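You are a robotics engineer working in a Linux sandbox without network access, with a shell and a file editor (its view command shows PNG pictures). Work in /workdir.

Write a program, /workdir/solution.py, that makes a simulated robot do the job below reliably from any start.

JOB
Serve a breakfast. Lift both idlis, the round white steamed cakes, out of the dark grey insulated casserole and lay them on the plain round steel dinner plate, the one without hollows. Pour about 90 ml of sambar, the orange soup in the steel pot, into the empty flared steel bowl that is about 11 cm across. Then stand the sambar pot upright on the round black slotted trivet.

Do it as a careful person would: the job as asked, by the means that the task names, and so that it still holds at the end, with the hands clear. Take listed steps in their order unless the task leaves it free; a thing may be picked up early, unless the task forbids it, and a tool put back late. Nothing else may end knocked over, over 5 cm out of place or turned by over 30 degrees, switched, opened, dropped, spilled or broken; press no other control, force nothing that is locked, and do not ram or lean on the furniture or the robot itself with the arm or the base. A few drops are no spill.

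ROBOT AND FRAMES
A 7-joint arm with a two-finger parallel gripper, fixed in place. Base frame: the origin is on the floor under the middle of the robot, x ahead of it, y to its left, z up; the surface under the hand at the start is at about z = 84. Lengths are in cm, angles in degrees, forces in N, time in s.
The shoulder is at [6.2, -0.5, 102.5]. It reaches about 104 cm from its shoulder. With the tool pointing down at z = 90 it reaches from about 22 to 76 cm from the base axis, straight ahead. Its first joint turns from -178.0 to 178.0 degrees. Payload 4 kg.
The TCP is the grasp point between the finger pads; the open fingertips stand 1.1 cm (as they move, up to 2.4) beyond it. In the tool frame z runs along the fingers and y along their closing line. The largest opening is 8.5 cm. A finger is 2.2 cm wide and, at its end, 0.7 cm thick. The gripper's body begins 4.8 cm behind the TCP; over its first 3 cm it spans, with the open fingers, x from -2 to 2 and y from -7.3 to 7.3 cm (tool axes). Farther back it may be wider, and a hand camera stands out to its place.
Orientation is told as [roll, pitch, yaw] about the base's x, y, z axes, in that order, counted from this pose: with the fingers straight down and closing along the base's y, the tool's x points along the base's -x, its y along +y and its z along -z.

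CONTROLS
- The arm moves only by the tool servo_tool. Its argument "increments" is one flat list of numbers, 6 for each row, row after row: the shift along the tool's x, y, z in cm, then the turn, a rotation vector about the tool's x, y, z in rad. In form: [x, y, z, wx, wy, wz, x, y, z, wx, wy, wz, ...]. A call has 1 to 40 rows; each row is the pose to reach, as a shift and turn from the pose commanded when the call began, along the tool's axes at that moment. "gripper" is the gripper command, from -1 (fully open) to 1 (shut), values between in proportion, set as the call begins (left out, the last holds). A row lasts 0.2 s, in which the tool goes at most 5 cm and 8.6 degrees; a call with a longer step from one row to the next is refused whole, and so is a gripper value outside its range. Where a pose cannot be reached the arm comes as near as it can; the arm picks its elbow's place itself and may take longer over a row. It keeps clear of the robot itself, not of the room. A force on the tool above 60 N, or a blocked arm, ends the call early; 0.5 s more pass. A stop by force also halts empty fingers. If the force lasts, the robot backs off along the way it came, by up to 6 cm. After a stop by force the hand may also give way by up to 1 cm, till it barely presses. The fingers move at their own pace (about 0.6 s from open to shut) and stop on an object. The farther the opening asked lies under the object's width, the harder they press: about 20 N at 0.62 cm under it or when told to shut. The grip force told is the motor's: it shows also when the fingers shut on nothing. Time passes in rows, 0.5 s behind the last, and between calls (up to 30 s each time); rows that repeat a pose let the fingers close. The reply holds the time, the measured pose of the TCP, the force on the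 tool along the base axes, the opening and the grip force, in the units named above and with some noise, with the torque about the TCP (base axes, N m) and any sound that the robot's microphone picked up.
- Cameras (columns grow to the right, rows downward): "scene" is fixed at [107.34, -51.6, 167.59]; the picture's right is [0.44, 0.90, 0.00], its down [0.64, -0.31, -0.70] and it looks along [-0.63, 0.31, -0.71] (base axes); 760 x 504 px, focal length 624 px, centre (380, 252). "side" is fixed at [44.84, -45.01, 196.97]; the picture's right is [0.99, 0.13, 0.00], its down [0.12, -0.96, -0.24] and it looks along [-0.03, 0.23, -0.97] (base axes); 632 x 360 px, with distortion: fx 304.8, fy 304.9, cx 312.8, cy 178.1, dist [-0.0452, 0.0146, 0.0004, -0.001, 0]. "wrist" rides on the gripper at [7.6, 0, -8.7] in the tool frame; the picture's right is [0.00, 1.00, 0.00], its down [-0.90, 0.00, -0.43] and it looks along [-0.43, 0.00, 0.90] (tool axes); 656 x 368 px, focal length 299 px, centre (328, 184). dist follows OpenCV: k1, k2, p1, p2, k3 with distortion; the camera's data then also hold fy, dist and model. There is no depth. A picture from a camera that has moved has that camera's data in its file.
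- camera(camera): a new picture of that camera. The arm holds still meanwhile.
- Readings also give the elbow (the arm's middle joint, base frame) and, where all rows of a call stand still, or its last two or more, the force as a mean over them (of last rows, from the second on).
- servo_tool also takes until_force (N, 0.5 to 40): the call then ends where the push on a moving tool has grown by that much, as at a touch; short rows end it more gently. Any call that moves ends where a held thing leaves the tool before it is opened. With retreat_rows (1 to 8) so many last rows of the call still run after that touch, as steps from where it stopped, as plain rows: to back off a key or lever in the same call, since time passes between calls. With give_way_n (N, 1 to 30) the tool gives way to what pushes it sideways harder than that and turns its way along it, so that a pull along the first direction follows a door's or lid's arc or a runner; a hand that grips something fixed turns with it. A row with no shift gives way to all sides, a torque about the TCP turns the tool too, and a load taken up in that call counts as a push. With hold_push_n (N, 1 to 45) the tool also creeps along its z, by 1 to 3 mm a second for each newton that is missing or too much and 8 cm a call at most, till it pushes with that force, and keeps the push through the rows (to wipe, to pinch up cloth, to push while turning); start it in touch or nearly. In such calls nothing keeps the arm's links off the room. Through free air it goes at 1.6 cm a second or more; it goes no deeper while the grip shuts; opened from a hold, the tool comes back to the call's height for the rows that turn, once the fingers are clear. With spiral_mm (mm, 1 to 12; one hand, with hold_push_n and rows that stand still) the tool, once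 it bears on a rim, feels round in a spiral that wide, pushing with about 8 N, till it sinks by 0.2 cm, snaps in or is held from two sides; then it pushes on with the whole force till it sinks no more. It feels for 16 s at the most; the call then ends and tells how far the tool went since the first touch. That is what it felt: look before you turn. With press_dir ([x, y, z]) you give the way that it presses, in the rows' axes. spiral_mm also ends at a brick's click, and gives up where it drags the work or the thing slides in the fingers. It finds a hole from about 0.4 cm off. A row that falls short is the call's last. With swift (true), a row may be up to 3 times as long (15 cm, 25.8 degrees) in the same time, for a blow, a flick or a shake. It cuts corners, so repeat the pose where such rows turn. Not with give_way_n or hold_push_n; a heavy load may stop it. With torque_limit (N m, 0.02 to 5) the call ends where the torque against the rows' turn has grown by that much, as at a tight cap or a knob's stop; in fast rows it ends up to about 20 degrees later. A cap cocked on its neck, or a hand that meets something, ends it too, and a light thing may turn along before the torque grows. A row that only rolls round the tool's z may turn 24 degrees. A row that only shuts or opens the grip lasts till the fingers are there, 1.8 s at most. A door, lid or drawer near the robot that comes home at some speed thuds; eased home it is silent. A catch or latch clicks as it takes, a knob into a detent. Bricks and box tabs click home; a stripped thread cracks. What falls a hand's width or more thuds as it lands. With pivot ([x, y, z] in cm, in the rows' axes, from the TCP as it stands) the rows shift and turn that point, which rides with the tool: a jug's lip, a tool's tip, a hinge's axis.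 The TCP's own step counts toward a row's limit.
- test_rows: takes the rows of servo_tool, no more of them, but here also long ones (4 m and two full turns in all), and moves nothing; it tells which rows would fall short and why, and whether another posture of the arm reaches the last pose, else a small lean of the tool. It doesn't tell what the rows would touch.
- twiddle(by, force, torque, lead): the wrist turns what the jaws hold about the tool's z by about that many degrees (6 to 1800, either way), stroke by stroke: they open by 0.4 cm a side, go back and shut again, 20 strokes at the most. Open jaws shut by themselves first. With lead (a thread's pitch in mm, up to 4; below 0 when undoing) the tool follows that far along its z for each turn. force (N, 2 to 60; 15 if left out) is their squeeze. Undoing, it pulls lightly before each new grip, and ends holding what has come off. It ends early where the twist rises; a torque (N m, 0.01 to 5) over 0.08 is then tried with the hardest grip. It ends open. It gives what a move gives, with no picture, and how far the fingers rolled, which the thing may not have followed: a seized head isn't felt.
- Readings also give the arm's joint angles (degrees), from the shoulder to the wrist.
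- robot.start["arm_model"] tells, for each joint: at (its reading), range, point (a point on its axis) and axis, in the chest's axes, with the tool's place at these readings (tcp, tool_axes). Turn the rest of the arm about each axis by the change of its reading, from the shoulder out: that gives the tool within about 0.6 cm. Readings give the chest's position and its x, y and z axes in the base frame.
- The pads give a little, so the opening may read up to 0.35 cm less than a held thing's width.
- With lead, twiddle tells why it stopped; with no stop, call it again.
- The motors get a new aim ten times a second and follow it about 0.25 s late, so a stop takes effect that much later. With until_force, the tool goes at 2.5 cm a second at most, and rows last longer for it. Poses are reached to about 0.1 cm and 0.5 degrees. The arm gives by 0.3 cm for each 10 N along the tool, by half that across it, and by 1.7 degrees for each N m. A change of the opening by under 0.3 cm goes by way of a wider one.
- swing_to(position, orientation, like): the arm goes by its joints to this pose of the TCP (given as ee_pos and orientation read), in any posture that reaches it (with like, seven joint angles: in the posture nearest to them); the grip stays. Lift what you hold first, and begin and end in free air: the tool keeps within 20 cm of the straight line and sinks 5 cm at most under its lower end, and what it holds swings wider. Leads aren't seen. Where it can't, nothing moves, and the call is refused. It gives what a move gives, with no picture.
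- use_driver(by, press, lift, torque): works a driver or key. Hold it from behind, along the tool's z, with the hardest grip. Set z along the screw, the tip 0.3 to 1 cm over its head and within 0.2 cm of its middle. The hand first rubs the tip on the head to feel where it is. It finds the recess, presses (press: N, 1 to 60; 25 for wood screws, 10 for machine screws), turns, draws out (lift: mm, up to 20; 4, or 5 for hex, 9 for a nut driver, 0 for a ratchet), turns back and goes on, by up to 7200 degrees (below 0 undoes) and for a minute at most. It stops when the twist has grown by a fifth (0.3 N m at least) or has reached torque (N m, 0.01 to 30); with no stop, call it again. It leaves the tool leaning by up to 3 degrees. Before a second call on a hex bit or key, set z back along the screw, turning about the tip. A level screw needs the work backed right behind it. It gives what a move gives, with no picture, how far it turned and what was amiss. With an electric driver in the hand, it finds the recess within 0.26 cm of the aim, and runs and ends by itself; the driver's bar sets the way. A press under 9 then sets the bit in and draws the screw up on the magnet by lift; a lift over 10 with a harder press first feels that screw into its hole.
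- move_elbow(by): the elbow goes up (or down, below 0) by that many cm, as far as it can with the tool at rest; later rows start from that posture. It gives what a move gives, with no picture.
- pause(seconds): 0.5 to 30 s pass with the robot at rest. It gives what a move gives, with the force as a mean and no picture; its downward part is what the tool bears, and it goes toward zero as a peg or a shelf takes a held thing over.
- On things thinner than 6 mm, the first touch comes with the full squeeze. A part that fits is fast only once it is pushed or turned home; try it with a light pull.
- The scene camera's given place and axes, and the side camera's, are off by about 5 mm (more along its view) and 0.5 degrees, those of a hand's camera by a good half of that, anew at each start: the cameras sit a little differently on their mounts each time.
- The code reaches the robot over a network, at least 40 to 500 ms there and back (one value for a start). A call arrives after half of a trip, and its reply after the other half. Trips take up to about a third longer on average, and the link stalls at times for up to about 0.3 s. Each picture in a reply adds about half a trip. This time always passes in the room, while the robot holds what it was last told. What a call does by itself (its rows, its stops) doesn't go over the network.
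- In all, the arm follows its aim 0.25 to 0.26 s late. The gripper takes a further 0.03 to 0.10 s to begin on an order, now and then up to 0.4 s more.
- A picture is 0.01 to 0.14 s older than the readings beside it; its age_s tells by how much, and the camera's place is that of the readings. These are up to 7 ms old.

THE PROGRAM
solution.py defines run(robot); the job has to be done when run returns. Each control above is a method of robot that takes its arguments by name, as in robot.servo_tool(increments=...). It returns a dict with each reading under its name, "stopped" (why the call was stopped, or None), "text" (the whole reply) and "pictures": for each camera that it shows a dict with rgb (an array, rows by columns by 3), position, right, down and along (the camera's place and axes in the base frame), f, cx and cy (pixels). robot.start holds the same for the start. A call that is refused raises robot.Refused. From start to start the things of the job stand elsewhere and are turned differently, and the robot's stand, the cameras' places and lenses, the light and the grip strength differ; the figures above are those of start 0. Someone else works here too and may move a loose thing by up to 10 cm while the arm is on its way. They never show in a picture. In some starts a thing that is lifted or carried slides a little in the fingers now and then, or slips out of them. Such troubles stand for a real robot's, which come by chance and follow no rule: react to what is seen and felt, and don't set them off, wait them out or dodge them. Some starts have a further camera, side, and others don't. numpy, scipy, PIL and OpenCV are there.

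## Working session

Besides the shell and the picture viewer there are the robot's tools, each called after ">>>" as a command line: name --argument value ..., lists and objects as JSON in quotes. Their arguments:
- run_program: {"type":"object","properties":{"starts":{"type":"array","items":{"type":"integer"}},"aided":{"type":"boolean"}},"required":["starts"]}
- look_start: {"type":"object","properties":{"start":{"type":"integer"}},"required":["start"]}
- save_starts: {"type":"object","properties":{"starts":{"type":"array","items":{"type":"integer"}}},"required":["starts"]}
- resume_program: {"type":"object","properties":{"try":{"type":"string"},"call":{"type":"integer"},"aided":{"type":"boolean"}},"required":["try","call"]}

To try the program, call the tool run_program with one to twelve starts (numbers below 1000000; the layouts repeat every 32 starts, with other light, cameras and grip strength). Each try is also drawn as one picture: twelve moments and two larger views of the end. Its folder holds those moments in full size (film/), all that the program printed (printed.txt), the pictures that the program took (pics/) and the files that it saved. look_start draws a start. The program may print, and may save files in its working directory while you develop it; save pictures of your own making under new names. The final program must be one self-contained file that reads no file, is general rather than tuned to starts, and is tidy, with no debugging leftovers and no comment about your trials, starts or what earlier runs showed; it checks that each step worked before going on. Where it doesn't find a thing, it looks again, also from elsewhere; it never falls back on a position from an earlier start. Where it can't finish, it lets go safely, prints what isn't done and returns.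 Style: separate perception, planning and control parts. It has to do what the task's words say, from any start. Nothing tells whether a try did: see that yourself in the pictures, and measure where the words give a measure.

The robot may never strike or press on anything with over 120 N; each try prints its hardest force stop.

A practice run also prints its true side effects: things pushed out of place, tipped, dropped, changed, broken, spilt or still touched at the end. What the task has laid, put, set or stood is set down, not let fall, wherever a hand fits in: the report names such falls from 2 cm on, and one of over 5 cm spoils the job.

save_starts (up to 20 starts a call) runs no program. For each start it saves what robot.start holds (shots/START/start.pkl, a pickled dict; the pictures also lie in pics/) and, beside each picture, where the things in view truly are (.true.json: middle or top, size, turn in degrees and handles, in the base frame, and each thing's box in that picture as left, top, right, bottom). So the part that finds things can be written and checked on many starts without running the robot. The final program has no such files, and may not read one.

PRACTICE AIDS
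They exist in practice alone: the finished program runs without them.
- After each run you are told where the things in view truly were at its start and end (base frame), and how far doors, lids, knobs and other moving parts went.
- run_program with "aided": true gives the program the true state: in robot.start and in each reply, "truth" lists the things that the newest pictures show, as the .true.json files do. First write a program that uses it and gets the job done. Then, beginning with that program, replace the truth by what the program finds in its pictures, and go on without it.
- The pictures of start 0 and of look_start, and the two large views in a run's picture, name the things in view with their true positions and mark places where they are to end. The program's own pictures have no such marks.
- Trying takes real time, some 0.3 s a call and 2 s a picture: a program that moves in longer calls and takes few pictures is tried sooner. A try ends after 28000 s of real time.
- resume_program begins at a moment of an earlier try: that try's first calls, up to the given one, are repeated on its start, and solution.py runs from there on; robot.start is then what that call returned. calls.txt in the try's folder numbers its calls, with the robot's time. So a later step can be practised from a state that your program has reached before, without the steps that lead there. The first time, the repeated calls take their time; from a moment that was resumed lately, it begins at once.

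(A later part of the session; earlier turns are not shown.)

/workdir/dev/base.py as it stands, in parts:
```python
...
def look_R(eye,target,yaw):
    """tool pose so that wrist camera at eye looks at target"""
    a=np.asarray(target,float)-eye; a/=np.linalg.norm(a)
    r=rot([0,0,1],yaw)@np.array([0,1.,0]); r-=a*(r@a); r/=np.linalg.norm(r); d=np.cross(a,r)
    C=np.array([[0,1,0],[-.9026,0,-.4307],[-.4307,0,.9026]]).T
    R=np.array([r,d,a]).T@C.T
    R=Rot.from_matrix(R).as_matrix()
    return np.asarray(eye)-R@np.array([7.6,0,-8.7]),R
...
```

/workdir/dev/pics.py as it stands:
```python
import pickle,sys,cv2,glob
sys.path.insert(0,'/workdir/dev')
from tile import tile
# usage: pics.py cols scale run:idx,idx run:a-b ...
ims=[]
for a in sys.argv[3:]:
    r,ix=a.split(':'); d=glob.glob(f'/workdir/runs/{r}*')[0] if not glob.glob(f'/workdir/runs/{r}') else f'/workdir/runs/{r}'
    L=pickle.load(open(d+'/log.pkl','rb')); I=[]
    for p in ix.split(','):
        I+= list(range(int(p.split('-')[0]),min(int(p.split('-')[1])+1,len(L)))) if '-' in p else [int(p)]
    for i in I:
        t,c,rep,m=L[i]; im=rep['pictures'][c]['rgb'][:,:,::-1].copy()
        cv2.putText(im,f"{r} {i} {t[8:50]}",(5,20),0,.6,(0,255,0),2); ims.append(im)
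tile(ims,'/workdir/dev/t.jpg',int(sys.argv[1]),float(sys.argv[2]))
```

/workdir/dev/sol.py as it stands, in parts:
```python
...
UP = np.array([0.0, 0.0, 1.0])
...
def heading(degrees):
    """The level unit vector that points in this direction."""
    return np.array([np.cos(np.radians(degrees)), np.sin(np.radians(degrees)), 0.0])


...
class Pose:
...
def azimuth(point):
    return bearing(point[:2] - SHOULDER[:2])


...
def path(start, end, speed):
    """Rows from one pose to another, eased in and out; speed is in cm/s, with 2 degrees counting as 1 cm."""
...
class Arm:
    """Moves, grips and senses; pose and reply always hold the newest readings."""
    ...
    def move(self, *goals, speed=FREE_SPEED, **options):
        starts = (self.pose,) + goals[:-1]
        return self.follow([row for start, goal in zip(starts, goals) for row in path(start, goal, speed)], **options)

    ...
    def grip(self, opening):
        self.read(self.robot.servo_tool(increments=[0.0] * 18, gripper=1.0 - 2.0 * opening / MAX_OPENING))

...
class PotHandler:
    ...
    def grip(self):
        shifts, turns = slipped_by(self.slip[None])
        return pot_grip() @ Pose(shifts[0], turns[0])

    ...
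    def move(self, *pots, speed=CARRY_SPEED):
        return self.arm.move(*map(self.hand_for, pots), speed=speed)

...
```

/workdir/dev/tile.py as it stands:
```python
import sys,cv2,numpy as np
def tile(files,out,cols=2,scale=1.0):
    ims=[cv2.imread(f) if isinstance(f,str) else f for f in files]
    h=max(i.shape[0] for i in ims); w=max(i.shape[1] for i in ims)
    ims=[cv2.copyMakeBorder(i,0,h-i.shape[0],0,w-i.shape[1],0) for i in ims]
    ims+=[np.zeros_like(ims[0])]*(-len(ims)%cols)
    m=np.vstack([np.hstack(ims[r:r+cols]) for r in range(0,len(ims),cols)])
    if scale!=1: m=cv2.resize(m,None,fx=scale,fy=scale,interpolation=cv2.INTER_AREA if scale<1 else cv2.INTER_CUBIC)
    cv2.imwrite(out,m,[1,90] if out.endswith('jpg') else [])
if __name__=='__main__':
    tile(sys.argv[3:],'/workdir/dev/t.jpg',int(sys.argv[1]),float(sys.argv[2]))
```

```bash
cd /workdir
awk '/check_hold/{f=1} f' runs/017_start22/trace.txt | grep -v "    fit" | cut -c1-210 | sed 's/<serve_sambar//; s/move<move</</' | head -120
```

```text
#56 pic17 wrist picture<check_hold<outer<advance<pick_up
    hold True [-0.07 -0.03 -0.64 -0.14  6.51] tilt 0.6 true tilt 1 err [-0.2 -0.1  0. ]
#57 test_rows 'every row is in reach'
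#58 pic18 scene picture<has_moved<carry<pour
    near bowl 1.8 () (0.82, [53.74, 26.28], 'err', [0.24, -0.22])
#59 t166.6 <advance<carry<pour [43.15, -1.33, 93.03] [-11.1, -0.7, 166.0] F-9.09 w0.96 g25.2 q[-8, 16, 5, 112, -16, 53, 8] 
#60 pic19 wrist picture<check_hold<outer<advance<carry<pour
    hold True [-0.04 -0.03 -0.16 -0.32  6.79] tilt 0.7 true tilt 1 err [-0.3  0.   0. ]
#61 pic20 scene picture<has_moved<carry<pour
    near bowl 1.8 () None
    near bowl 13.0 () None
#62 pic21 side picture<has_moved<carry<pour
    near bowl 1.8 () (0.9, [53.31, 25.8], 'err', [-0.19, -0.7])
#63 t171.5 <advance<carry<pour [51.27, 2.63, 93.12] [-10.6, -0.2, 167.4] F-9.1 w0.96 g25.0 q[-1, 25, 4, 98, -15, 57, 0] 
#64 pic22 wrist picture<check_hold<outer<advance<carry<pour
    hold True [-0.02 -0.    1.23 -0.75  7.9 ] tilt 1.5 true tilt 1 err [-0.5  0.1  0.1]
#65 pic23 scene picture<has_moved<pour
    near bowl 1.8 () None
    near bowl 13.0 () None
#66 pic24 side picture<has_moved<pour
    near bowl 1.8 () (0.54, [53.31, 26.1], 'err', [-0.19, -0.4])
#67 t176.1 <advance<tip<pour [51.21, 3.65, 96.88] [3.9, 3.2, 166.7] F-8.87 w0.96 g25.0 q[14, 22, 9, 93, 1, 63, -20] 
#68 pic25 wrist picture<check_hold<outer<advance<tip<pour
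    hold True [-0.02  0.02  0.31 -1.01  6.67] tilt 14.2 true tilt 14 err [-0.2  0.1  0. ]
#69 t179.2 <advance<tip<pour [51.51, 5.62, 99.93] [17.1, 3.3, 168.2] F-9.06 w0.96 g25.7 q[25, 26, 11, 84, 12, 75, -31] 
#70 pic26 wrist picture<check_hold<outer<advance<tip<pour
    hold True [ 0.01  0.02  0.48 -1.1   6.89] tilt 27.2 true tilt 27 err [-0.3  0.1  0. ]
#71 t182.2 <advance<tip<pour [51.74, 8.05, 102.22] [29.8, 4.8, 169.0] F-9.19 w0.96 g25.1 q[34, 32, 13, 76, 20, 87, -38] 
#72 pic27 wrist picture<check_hold<outer<advance<tip<pour
    hold True [ 0.12  0.04 -1.33  0.59  5.96] tilt 41.7 true tilt 40 err [-0.1 -0.2 -0.2]
#73 t208.4 weigh<meter<pour [51.74, 8.06, 102.22] [29.8, 4.8, 169.0] F-9.15 w0.96 g25.1 q[34, 32, 13, 76, 20, 87, -38] 
#74 t234.0 weigh<meter<pour [51.74, 8.05, 102.22] [29.8, 4.8, 169.0] F-9.14 w0.96 g25.4 q[34, 32, 13, 76, 20, 87, -38] 
#75 t236.2 <meter<pour [51.67, 8.37, 102.59] [29.8, 3.2, 168.6] F-9.17 w0.96 g25.3 q[34, 32, 13, 74, 19, 89, -37] 
#76 t238.2 weigh<meter<pour [51.67, 8.37, 102.58] [29.8, 3.2, 168.6] F-9.18 w0.96 g25.1 q[34, 32, 13, 74, 19, 89, -37] 
#77 t242.8 weigh<meter<pour [51.67, 8.37, 102.58] [29.8, 3.2, 168.6] F-9.12 w0.96 g25.9 q[34, 32, 13, 74, 19, 89, -37] 
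tilt 41.70 true 41.55 weighed 2 poured 2
#78 t244.9 <meter<pour [51.77, 8.65, 102.68] [31.8, 2.9, 168.8] F-9.3 w0.96 g25.3 q[35, 34, 13, 72, 20, 91, -38] 
#79 t247.0 weigh<meter<pour [51.77, 8.65, 102.68] [31.8, 2.9, 168.8] F-9.12 w0.96 g25.4 q[35, 34, 13, 72, 20, 91, -38] 
#80 t251.6 weigh<meter<pour [51.77, 8.66, 102.68] [31.8, 2.9, 168.8] F-9.19 w0.96 g25.7 q[35, 34, 13, 72, 20, 91, -38] 
tilt 43.40 true 43.51 weighed -4 poured -4
#81 t253.7 <meter<pour [51.75, 8.96, 102.96] [33.3, 3.2, 168.7] F-9.28 w0.96 g24.8 q[36, 35, 13, 71, 21, 92, -38] 
#82 t255.8 weigh<meter<pour [51.75, 8.96, 102.97] [33.3, 3.3, 168.7] F-9.11 w0.96 g25.3 q[36, 35, 13, 71, 21, 92, -38] 
#83 t260.3 weigh<meter<pour [51.75, 8.96, 102.97] [33.3, 3.3, 168.7] F-9.21 w0.96 g25.3 q[36, 35, 13, 71, 21, 92, -38] 
tilt 45.10 true 45.04 weighed -6 poured -6
#84 t262.5 <meter<pour [51.86, 9.24, 103.26] [35.0, 3.2, 169.3] F-9.19 w0.96 g25.5 q[36, 36, 13, 70, 22, 94, -38] 
#85 t264.6 weigh<meter<pour [51.86, 9.24, 103.26] [35.0, 3.2, 169.3] F-9.13 w0.96 g25.0 q[36, 36, 13, 70, 22, 94, -38] 
#86 t269.1 weigh<meter<pour [51.86, 9.24, 103.26] [35.0, 3.2, 169.3] F-9.21 w0.96 g25.4 q[36, 36, 13, 70, 22, 94, -38] 
tilt 46.80 true 46.72 weighed -6 poured -6
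#87 t271.3 <meter<pour [51.82, 9.45, 103.31] [36.8, 3.8, 169.1] F-9.11 w0.96 g25.1 q[38, 36, 14, 69, 23, 95, -39] 
#88 t273.3 weigh<meter<pour [51.82, 9.45, 103.31] [36.8, 3.8, 169.1] F-9.19 w0.96 g25.2 q[38, 36, 14, 69, 23, 95, -39] 
#89 t277.9 weigh<meter<pour [51.82, 9.46, 103.31] [36.8, 3.8, 169.1] F-9.01 w0.96 g25.3 q[38, 36, 14, 69, 23, 95, -39] 
tilt 48.50 true 48.56 weighed 13 poured 13
#90 t280.1 <meter<pour [51.86, 9.87, 103.56] [38.4, 3.7, 168.9] F-9.02 w0.96 g24.9 q[38, 38, 14, 68, 24, 97, -40] 
#91 t282.1 weigh<meter<pour [51.86, 9.87, 103.57] [38.4, 3.7, 168.9] F-9.41 w0.96 g25.5 q[38, 38, 14, 68, 24, 97, -40] 
#92 t286.7 weigh<meter<pour [51.86, 9.87, 103.57] [38.4, 3.7, 168.9] F-9.11 w0.96 g25.4 q[38, 38, 14, 68, 24, 97, -40] 
tilt 50.20 true 50.14 weighed 3 poured 3
#93 t288.9 <meter<pour [51.93, 10.18, 103.67] [40.4, 3.7, 169.5] F-9.12 w0.96 g25.3 q[39, 39, 14, 66, 25, 98, -40] 
#94 t290.9 weigh<meter<pour [51.93, 10.18, 103.66] [40.4, 3.7, 169.5] F-9.21 w0.96 g25.2 q[39, 39, 14, 66, 25, 98, -40] 
#95 t295.5 weigh<meter<pour [51.93, 10.18, 103.67] [40.4, 3.7, 169.5] F-9.1 w0.96 g25.2 q[39, 39, 14, 66, 25, 98, -40] 
tilt 51.90 true 52.13 weighed 4 poured 4
#96 t297.4 <meter<pour [51.94, 10.56, 103.88] [41.7, 3.8, 169.1] F-9.18 w0.96 g25.5 q[40, 40, 14, 65, 25, 100, -40] 
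#97 t299.5 weigh<meter<pour [51.94, 10.56, 103.87] [41.7, 3.8, 169.1] F-8.9 w0.96 g25.6 q[40, 40, 14, 65, 25, 100, -40] 
#98 t304.1 weigh<meter<pour [51.94, 10.57, 103.88] [41.7, 3.8, 169.1] F-8.86 w0.96 g25.2 q[40, 40, 14, 65, 25, 100, -40] 
tilt 53.60 true 53.43 weighed 28 poured 28
#99 t306.2 <meter<pour [52.04, 10.83, 103.97] [43.5, 4.3, 169.3] F-8.54 w0.96 g25.2 q[41, 41, 15, 64, 26, 101, -40] 
#100 t311.8 weigh<meter<pour [52.04, 10.83, 103.99] [43.5, 4.3, 169.3] F-8.44 w0.96 g25.6 q[41, 41, 15, 64, 26, 101, -40] 
#101 t332.3 weigh<meter<pour [52.04, 10.83, 103.99] [43.5, 4.3, 169.3] F-8.27 w0.96 g24.8 q[41, 41, 15, 64, 26, 101, -40] 
tilt 55.30 true 55.26 weighed 87 poured 86
#102 t334.1 <meter<pour [51.99, 10.94, 104.11] [43.6, 4.3, 169.8] F-8.23 w0.96 g25.5 q[41, 41, 15, 64, 26, 101, -40] 
#103 t339.7 weigh<meter<pour [51.99, 10.94, 104.12] [43.5, 4.3, 169.8] F-8.13 w0.96 g25.0 q[41, 41, 15, 64, 26, 101, -40] 
#104 t360.2 weigh<meter<pour [51.99, 10.94, 104.12] [43.5, 4.3, 169.8] F-8.17 w0.96 g25.1 q[41, 41, 15, 64, 26, 101, -40] 
tilt 55.45 true 55.26 weighed 97 poured 93
#105 t368.8 pour [51.06, 2.66, 94.46] [-6.9, -1.2, 168.0] F-8.36 w0.96 g24.7 q[2, 25, 5, 95, -10, 61, -4] 
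#106 t370.6 pour [51.15, 2.4, 93.24] [-11.6, -1.0, 167.8] F-8.22 w0.96 g25.2 q[-2, 25, 4, 97, -16, 58, 2] 
#107 pic28 wrist picture<check_hold<outer<pour
    hold True [-0.02  0.01  1.41 -0.48  7.93] tilt 2.6 true tilt 2 err [-0.5  0.1  0. ]
#108 pic29 scene picture<has_moved<carry<stand_on_trivet
    near trivet 1.8 () (0.67, [36.02, -19.03], 'err', [0.02, -0.03])
#109 t374.9 <advance<carry<stand_on_trivet [44.56, -7.15, 93.05] [-10.5, 1.2, 158.6] F-8.07 w0.96 g25.4 q[-13, 18, 8, 110, -16, 52, 9] 
#110 pic30 wrist picture<check_hold<outer<advance<carry<stand_on_trivet
    hold True [ 0.01 -0.03  0.37  0.1   7.29] tilt 1.0 true tilt 2 err [-0.3 -0.  -0.1]
#111 pic31 scene picture<has_moved<carry<stand_on_trivet
    near trivet 1.8 () (0.7, [36.02, -19.03], 'err', [0.02, -0.03])
#112 t379.5 <advance<carry<stand_on_trivet [38.25, -16.7, 94.77] [-11.2, 0.5, 149.6] F-8.03 w0.96 g25.3 q[-26, 14, 14, 111, -17, 57, 19] 
#113 pic32 wrist picture<check_hold<outer<advance<carry<stand_on_trivet
    hold True [ 0.02 -0.06  0.45  0.06  7.35] tilt 0.1 true tilt 2 err [-0.3  0.  -0.1]
#114 pic33 scene picture<has_moved<carry<stand_on_trivet
    near trivet 1.8 () (0.54, [36.02, -19.03], 'err', [0.02, -0.03])
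#115 t383.6 <advance<carry<stand_on_trivet [32.11, -26.0, 94.86] [-11.1, 0.3, 140.4] F-7.93 w0.96 g24.9 q[-38, 16, 20, 109, -19, 60, 28] 
#116 pic34 wrist picture<check_hold<outer<advance<carry<stand_on_trivet
    hold True [ 0.01 -0.06  0.46 -0.13  7.31] tilt 0.3 true tilt 2 err [-0.3  0.2 -0. ]
#117 t386.0 <lower<stand_on_trivet [31.97, -25.95, 93.55] [-11.1, 0.4, 140.4] F-8.2 w0.96 g25.0 q[-39, 17, 20, 110, -19, 58, 29] 
#118 t388.6 move<lower<stand_on_trivet [32.02, -26.0, 92.47] [-10.9, 0.3, 140.4] F-6.5 w0.96 g25.7 q[-39, 18, 20, 111, -20, 56, 30] STOP stopped in row 10: the force on the tool changed by as much 
#119 t389.7 weigh<lower<stand_on_trivet [32.03, -26.0, 92.47] [-10.9, 0.2, 140.4] F-5.13 w0.96 g25.4 q[-39, 18, 20, 111, -20, 56, 30] 
#120 t391.4 move<lower<stand_on_trivet [32.08, -26.04, 92.49] [-10.8, 0.1, 140.5] F-3.45 w0.96 g25.3 q[-39, 18, 20, 111, -20, 57, 30] 
#121 t392.5 weigh<lower<stand_on_trivet [32.09, -26.04, 92.49] [-10.8, 0.1, 140.5] F-3.31 w0.96 g24.7 q[-39, 18, 20, 111, -20, 57, 30] 
#122 t394.3 move<lower<stand_on_trivet [32.07, -26.07, 92.48] [-11.1, 0.1, 140.4] F2.49 w0.96 g24.8 q[-39, 19, 20, 111, -20, 57, 30] 
#123 t395.3 weigh<lower<stand_on_trivet [32.07, -26.07, 92.48] [-11.1, 0.1, 140.4] F2.59 w0.96 g25.3 q[-39, 19, 20, 111, -20, 57, 30] 
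#124 t398.1 grip<let_go<lower<stand_on_trivet [32.06, -26.08, 92.47] [-11.1, -0.1, 140.4] F-1.06 w4.26 g0.0 q[-39, 19, 20, 111, -20, 57, 30] 
#125 t401.1 move<let_go<lower<stand_on_trivet [30.82, -27.31, 101.9] [-10.7, 0.4, 140.4] F0.45 w4.26 g0.1 q[-39, 12, 22, 100, -15, 73, 26] 
#126 t407.9 move<travel<look_at [51.5, 25.32, 100.71] [0.2, 22.2, -151.0] F-0.02 w4.26 g0.0 q[22, 17, -9, 99, 5, 42, -4] 
#127 pic35 wrist picture<look_at
    near bowl 13.0 (0.0,) (0.58, [53.61, 26.4], 'err', [0.11, -0.1])
soup seen 161.0701856693952 weighed 93.12236593244768
#128 t414.0 move<travel<look_at [34.45, -18.18, 109.0] [-0.1, 21.9, 148.0] F0.09 w4.26 g0.1 q[-14, -13, 15, 113, 5, 57, -5] 
#129 pic36 wrist picture<look_at
    near pot 13.0 (0.0,) (0.48, [36.99, -19.25], 'err', [0.29, 0.05])
    near pot 13.0 (1.8,) (0.48, [36.24, -19.35], 'err', [-0.46, -0.05])
The breakfast is served.
```

View /workdir/runs/017_start22/film.png

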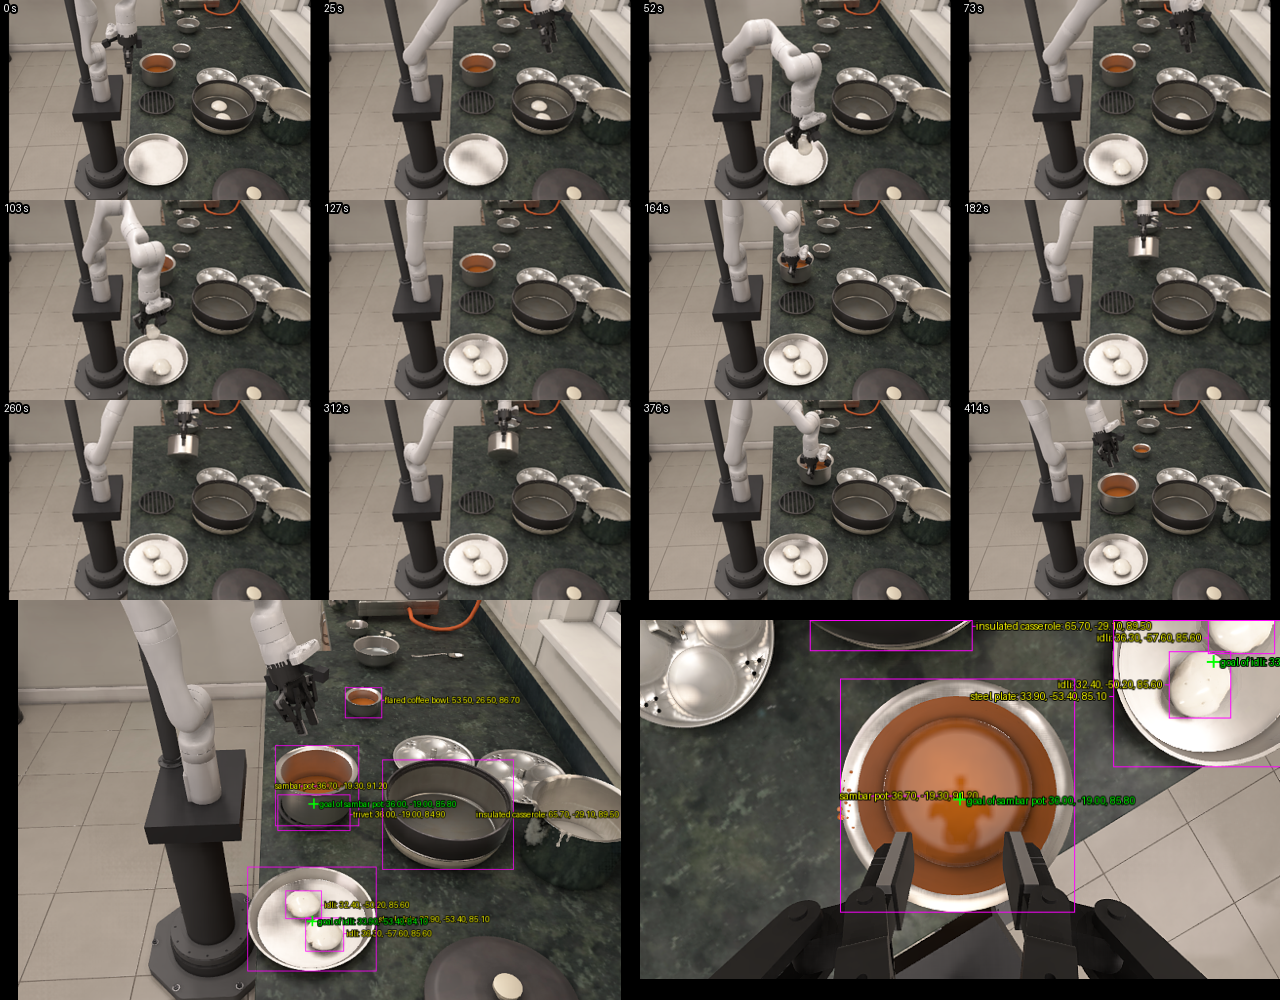

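```bash
cd /workdir; grep -h "^tilt" runs/017_start0/trace.txt runs/017_start10/trace.txt runs/017_start23/trace.txt | awk '{printf "%s/%s:%s(%s) ", $2,$4,$6,$8; if ($8>86) print ""}'; python3 - <<'E'
import sys; sys.path.insert(0,'dev')
from sol import *; import pickle
from tile import tile
ims=[]
for r in ('017_start0','017_start22','017_start10','017_start23'):
    L=pickle.load(open(f'runs/{r}/log.pkl','rb'))
    B=[l for l in L if l[0].endswith('look_at<serve_sambar')]
    for l in (B[1],B[2]):
        im=l[2]['pictures']['wrist']['rgb'][184-90:184+90,328-90:328+90,::-1]
        ims.append(cv2.resize(im,None,fx=2.7,fy=2.7,interpolation=cv2.INTER_CUBIC))
tile(ims,'dev/t.jpg',4,1)
E
```

```text
41.70/41.85:-4(-4) 43.40/43.33:-18(-18) 45.10/45.15:8(8) 46.80/46.94:-0(-0) 48.50/48.42:14(14) 50.20/50.02:12(12) 51.90/52.11:42(42) 53.36/53.31:95(94) 
41.70/41.95:11(11) 43.40/43.14:-3(-3) 45.10/45.18:-2(-2) 46.80/46.74:-1(-1) 48.50/48.58:-9(-9) 50.20/50.19:-2(-2) 51.90/51.98:18(18) 53.60/53.68:47(47) 54.90/54.70:69(69) 55.52/55.68:86(85) 55.67/55.60:87(88) 
41.70/41.78:7(7) 43.40/43.29:-4(-4) 45.10/45.37:12(12) 46.80/46.79:3(3) 48.50/48.48:-5(-5) 50.20/49.99:0(0) 51.90/51.99:18(18) 53.60/53.80:55(55) 54.66/54.69:77(77) 55.06/54.69:86(86) 55.21/55.29:86(88) 
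```

View /workdir/dev/t.jpg

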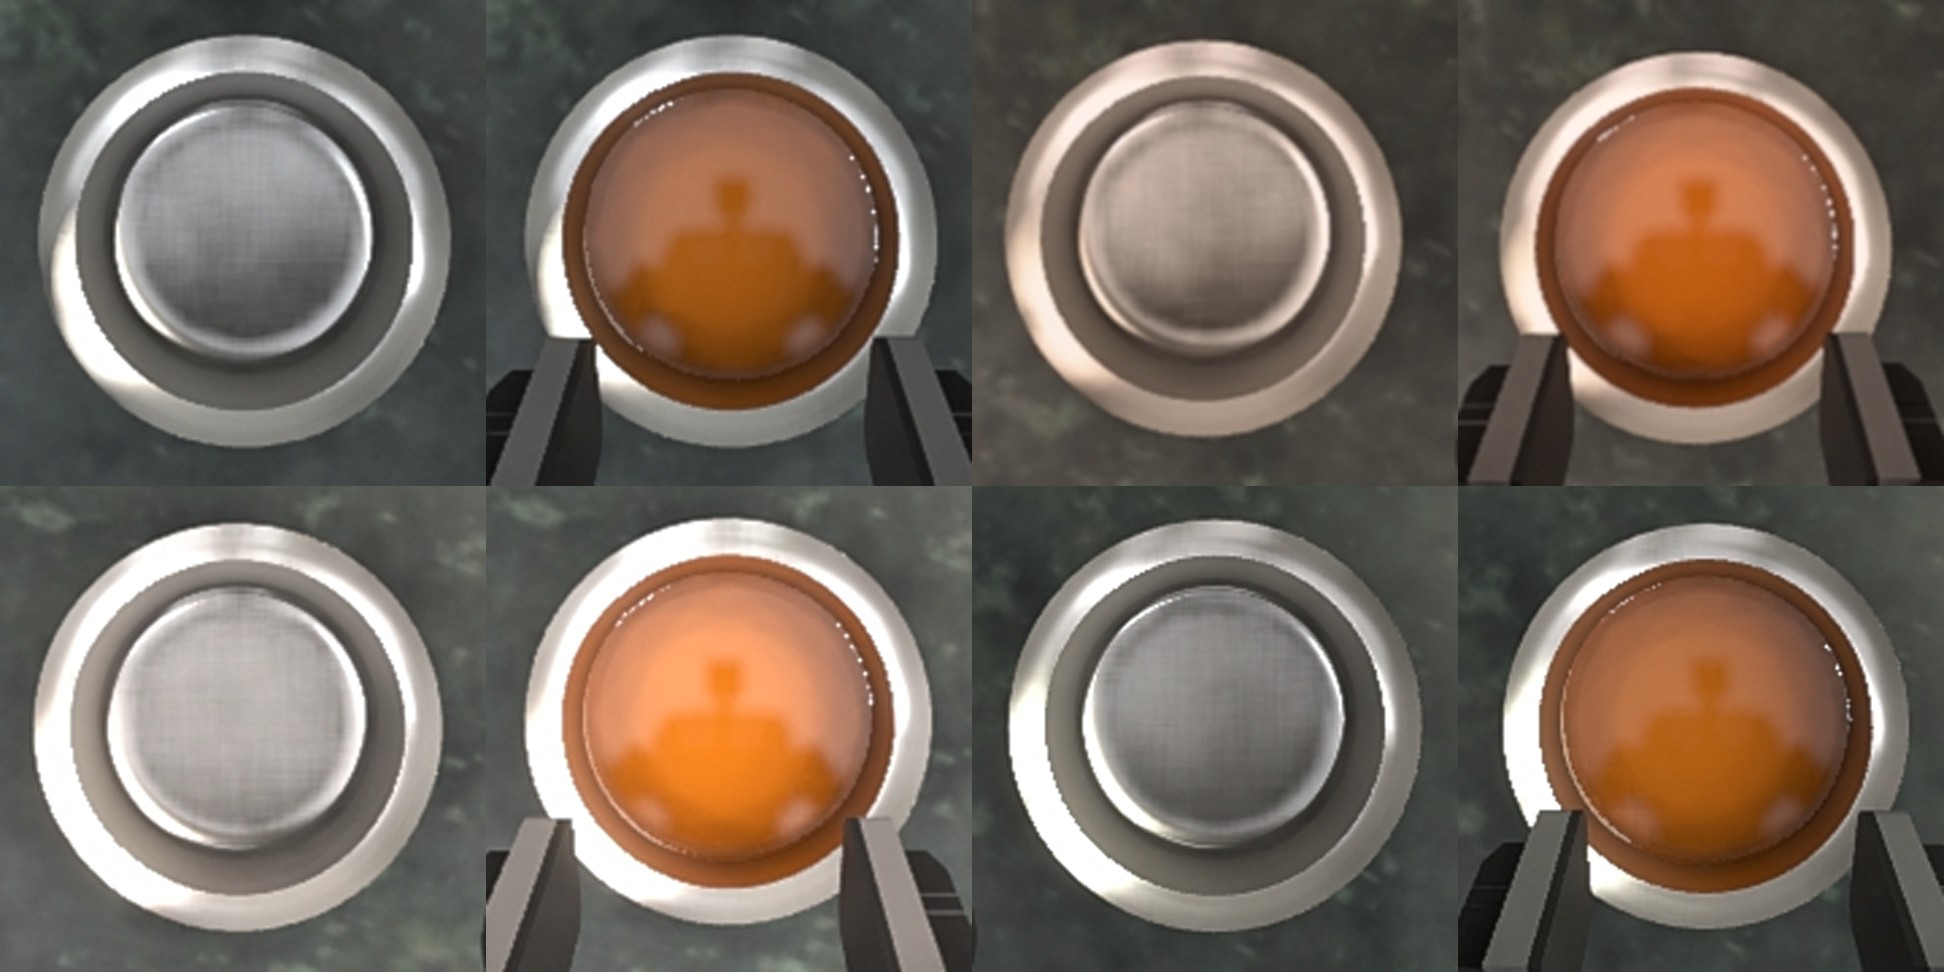

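```bash
cd /workdir; tail -3 runs/017_start0/calls.txt | cut -c1-150; cat > solution.py <<'E'
import sys,pickle
sys.path.insert(0,'/workdir/dev')
from sol import *
from base import look_R
def run(robot):
    arm=Arm(robot); b=np.array([51.5,31.7,87.]); out=[]
    arm.grip(8.5)
    for dz,r,a in [(24,0,0),(20,10,-60),(20,10,120),(20,12,-150),(22,9,30),(20,15,-100)]:
        eye=b+r*heading(a)+dz*UP
        p,R=look_R(eye,b,180+azimuth(b))
        print(p.round(),arm.move(Pose(p,R)))
        out.append(robot.camera(camera='wrist')['pictures']['wrist'])
    pickle.dump(out,open('views.pkl','wb'))
E
```

```text
120 401.0 s camera
121 408.0 s servo_tool
122 408.2 s camera
```

>>> resume_program --try "017_start0" --call 121

```text
start 0: the program ran to its end; ended at 435 s after 13 calls; force stops 0; side effects: none; picture: runs/018_start0/film.png
truly, at the start (base frame, cm): idli middle [70.9, -24.6, 86.5]; steel plate top [41.4, -58.0, 84.1], turned 86.0 degrees; idli middle [70.7, -33.5, 86.5]; sambar pot middle [49.9, 4.3, 89.4], turned 94.0 degrees; flared coffee bowl middle [51.5, 31.7, 86.7], turned 25.0 degrees; trivet top [37.1, -19.6, 85.8], turned 5.0 degrees
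truly, at the end (base frame, cm): idli middle [43.7, -61.9, 85.6]; steel plate top [41.4, -58.0, 84.1], turned 86.0 degrees; idli middle [39.2, -54.0, 85.6]; sambar pot middle [36.9, -19.6, 91.2], turned 67.0 degrees; flared coffee bowl middle [51.5, 31.7, 86.7], turned 25.0 degrees; trivet top [37.1, -19.6, 85.8], turned 5.0 degrees; small idli plate middle [74.6, -2.1, 86.2], turned -90.0 degrees; water bowl middle [67.0, 60.0, 87.2], turned -90.0 degrees; trivet middle [37.1, -19.6, 84.9], turned 5.0 degrees
truly, parts that move: right steelware cupboard door turns from 0 (shut) to 108 (open) degrees: 0 at the start, 0 to 0 on the way, 0 at the end; top drawer slides from 0 (shut) to 465 (open) mm: 0 at the start, 0 to 0 on the way, 0 at the end; second drawer slides from 0 (shut) to 465 (open) mm: 0 at the start, 0 to 0 on the way, 0 at the end
[ 49.  30. 100.] True
[51. 26. 97.] True
[46. 34. 97.] True
[44. 27. 96.] True
[ 53.  32. 100.] True
[48. 22. 97.] True
```

```bash
cd /workdir && ls && cat dev/build.sh && wc -l src/* && cat src/0_head.py
```

```text
__pycache__
dev
pics
runs
shots
solution.py
src
start0
#!/bin/bash
cd /workdir; cat src/[0-9]_*.py > dev/sol.py
if [ "$1" = dev ]; then cat dev/sol.py dev/hook.py > solution.py; else grep -v '# DEV$' dev/sol.py > solution.py; fi
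python3 -m py_compile solution.py
  117 src/0_head.py
  255 src/1_perception.py
  206 src/2_planning.py
  418 src/3_control.py
   48 src/4_task.py
 1044 total
"""Serve a breakfast: two idlis onto the plate, 90 ml of sambar into the bowl, the pot onto the trivet.

The file has four parts: perception (pictures in, places out), planning (geometry only),
control (talks to the robot) and the job itself. Units are cm, degrees, N, ml and s.
"""
from dataclasses import dataclass

import cv2
import numpy as np
from scipy.spatial.transform import Rotation

UP = np.array([0.0, 0.0, 1.0])
COUNTER_Z = 84.0
COUNTER_AREA = ((8.0, -85.0), (95.0, 80.0))     # corners of the area that is searched
SERVING_ML = 90.0
SAMBAR_N_PER_ML = 0.0101


@dataclass(frozen=True)
class Shape:
    """A round thing. Heights count from what it stands on."""
    radius: float
    height: float
    rings: tuple = ()       # its visible edges as (radius, height)
    floor: float = 0.0      # the height at which things lie in it or on it
    hollow: float = 0.0     # the radius within which the hand may go down to that floor


SHAPES = {
    "pot": Shape(9.7, 10.9, ((9.7, 10.85), (8.4, 10.5))),
    "trivet": Shape(9.0, 1.8, ((8.95, 1.8), (8.2, 1.8)), floor=1.8),
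    "casserole": Shape(14.4, 11.0, ((14.1, 10.6), (13.1, 9.7)), floor=1.15, hollow=12.4),
    "plate": Shape(12.7, 2.2, ((12.7, 2.2), (12.15, 2.2), (10.9, 0.3)), floor=0.1, hollow=10.6),
    "mould": Shape(11.1, 4.4, ((11.0, 2.0),)),
    "wide bowl": Shape(8.3, 6.4, ((8.2, 6.3),)),
    "bowl": Shape(5.6, 5.5, ((5.6, 5.5), (4.65, 5.0))),
}
POT, BOWL, PLATE, CASSEROLE, TRIVET = (SHAPES[kind] for kind in ("pot", "bowl", "plate", "casserole", "trivet"))
POT_WALL_RADIUS = 8.45
BOWL_PROFILE = ((0.1, 0.45, 0.9, 5.1), (3.7, 4.05, 4.2, 4.68))      # heights and inner radii
IDLI_RADIUS = 3.65
IDLI_THICKNESS = 2.6
IDLI_COUNT = 2

SHOULDER = np.array([6.0, 0.0, 102.5])
TOOL_DOWN = np.diag([-1.0, 1.0, -1.0])          # the tool's axes at orientation [0, 0, 0]
CAMERA_PLACE = np.array([7.6, 0.0, -8.7])       # the hand camera in the tool frame
CAMERA_PITCH = 25.5
MAX_OPENING = 8.5


class Unfinished(Exception):
    """A step can't be done; the message says why."""


class Disturbed(Exception):
    """A thing has slipped or moved, so the step has to begin again."""


def turn(axis, degrees):
    return Rotation.from_rotvec(np.radians(degrees) * np.asarray(axis) / np.linalg.norm(axis)).as_matrix()


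def heading(degrees):
    """The level unit vector that points in this direction."""
    return np.array([np.cos(np.radians(degrees)), np.sin(np.radians(degrees)), 0.0])


def bearing(vector):
    return float(np.degrees(np.arctan2(vector[1], vector[0])))


def wrap(degrees):
    return (degrees + 180.0) % 360.0 - 180.0


def above(xy, height):
    """The point at this height over the counter."""
    return np.array([xy[0], xy[1], COUNTER_Z + height])


def gap(a, b):
    """The level distance between two points."""
    return float(np.hypot(a[0] - b[0], a[1] - b[1]))


def circle(radius, z, degrees):
    angle = np.radians(degrees)
    return np.stack([radius * np.cos(angle), radius * np.sin(angle), np.full(len(angle), z)], -1)


@dataclass(frozen=True)
class Pose:
    p: np.ndarray
    R: np.ndarray

    def __matmul__(self, other):
        return Pose(self.p + self.R @ other.p, self.R @ other.R)

    def inverse(self):
        return Pose(-self.R.T @ self.p, self.R.T)

    def place(self, points):
        return np.asarray(points) @ self.R.T + self.p

    def shifted(self, by):
        return Pose(self.p + by, self.R)

    def angle_to(self, other):
        return float(np.degrees(Rotation.from_matrix(self.R.T @ other.R).magnitude()))

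    @property
    def tilt(self):
        """The angle between this frame's z and the vertical."""
        return float(np.degrees(np.arccos(min(1.0, abs(self.R[2, 2])))))
```

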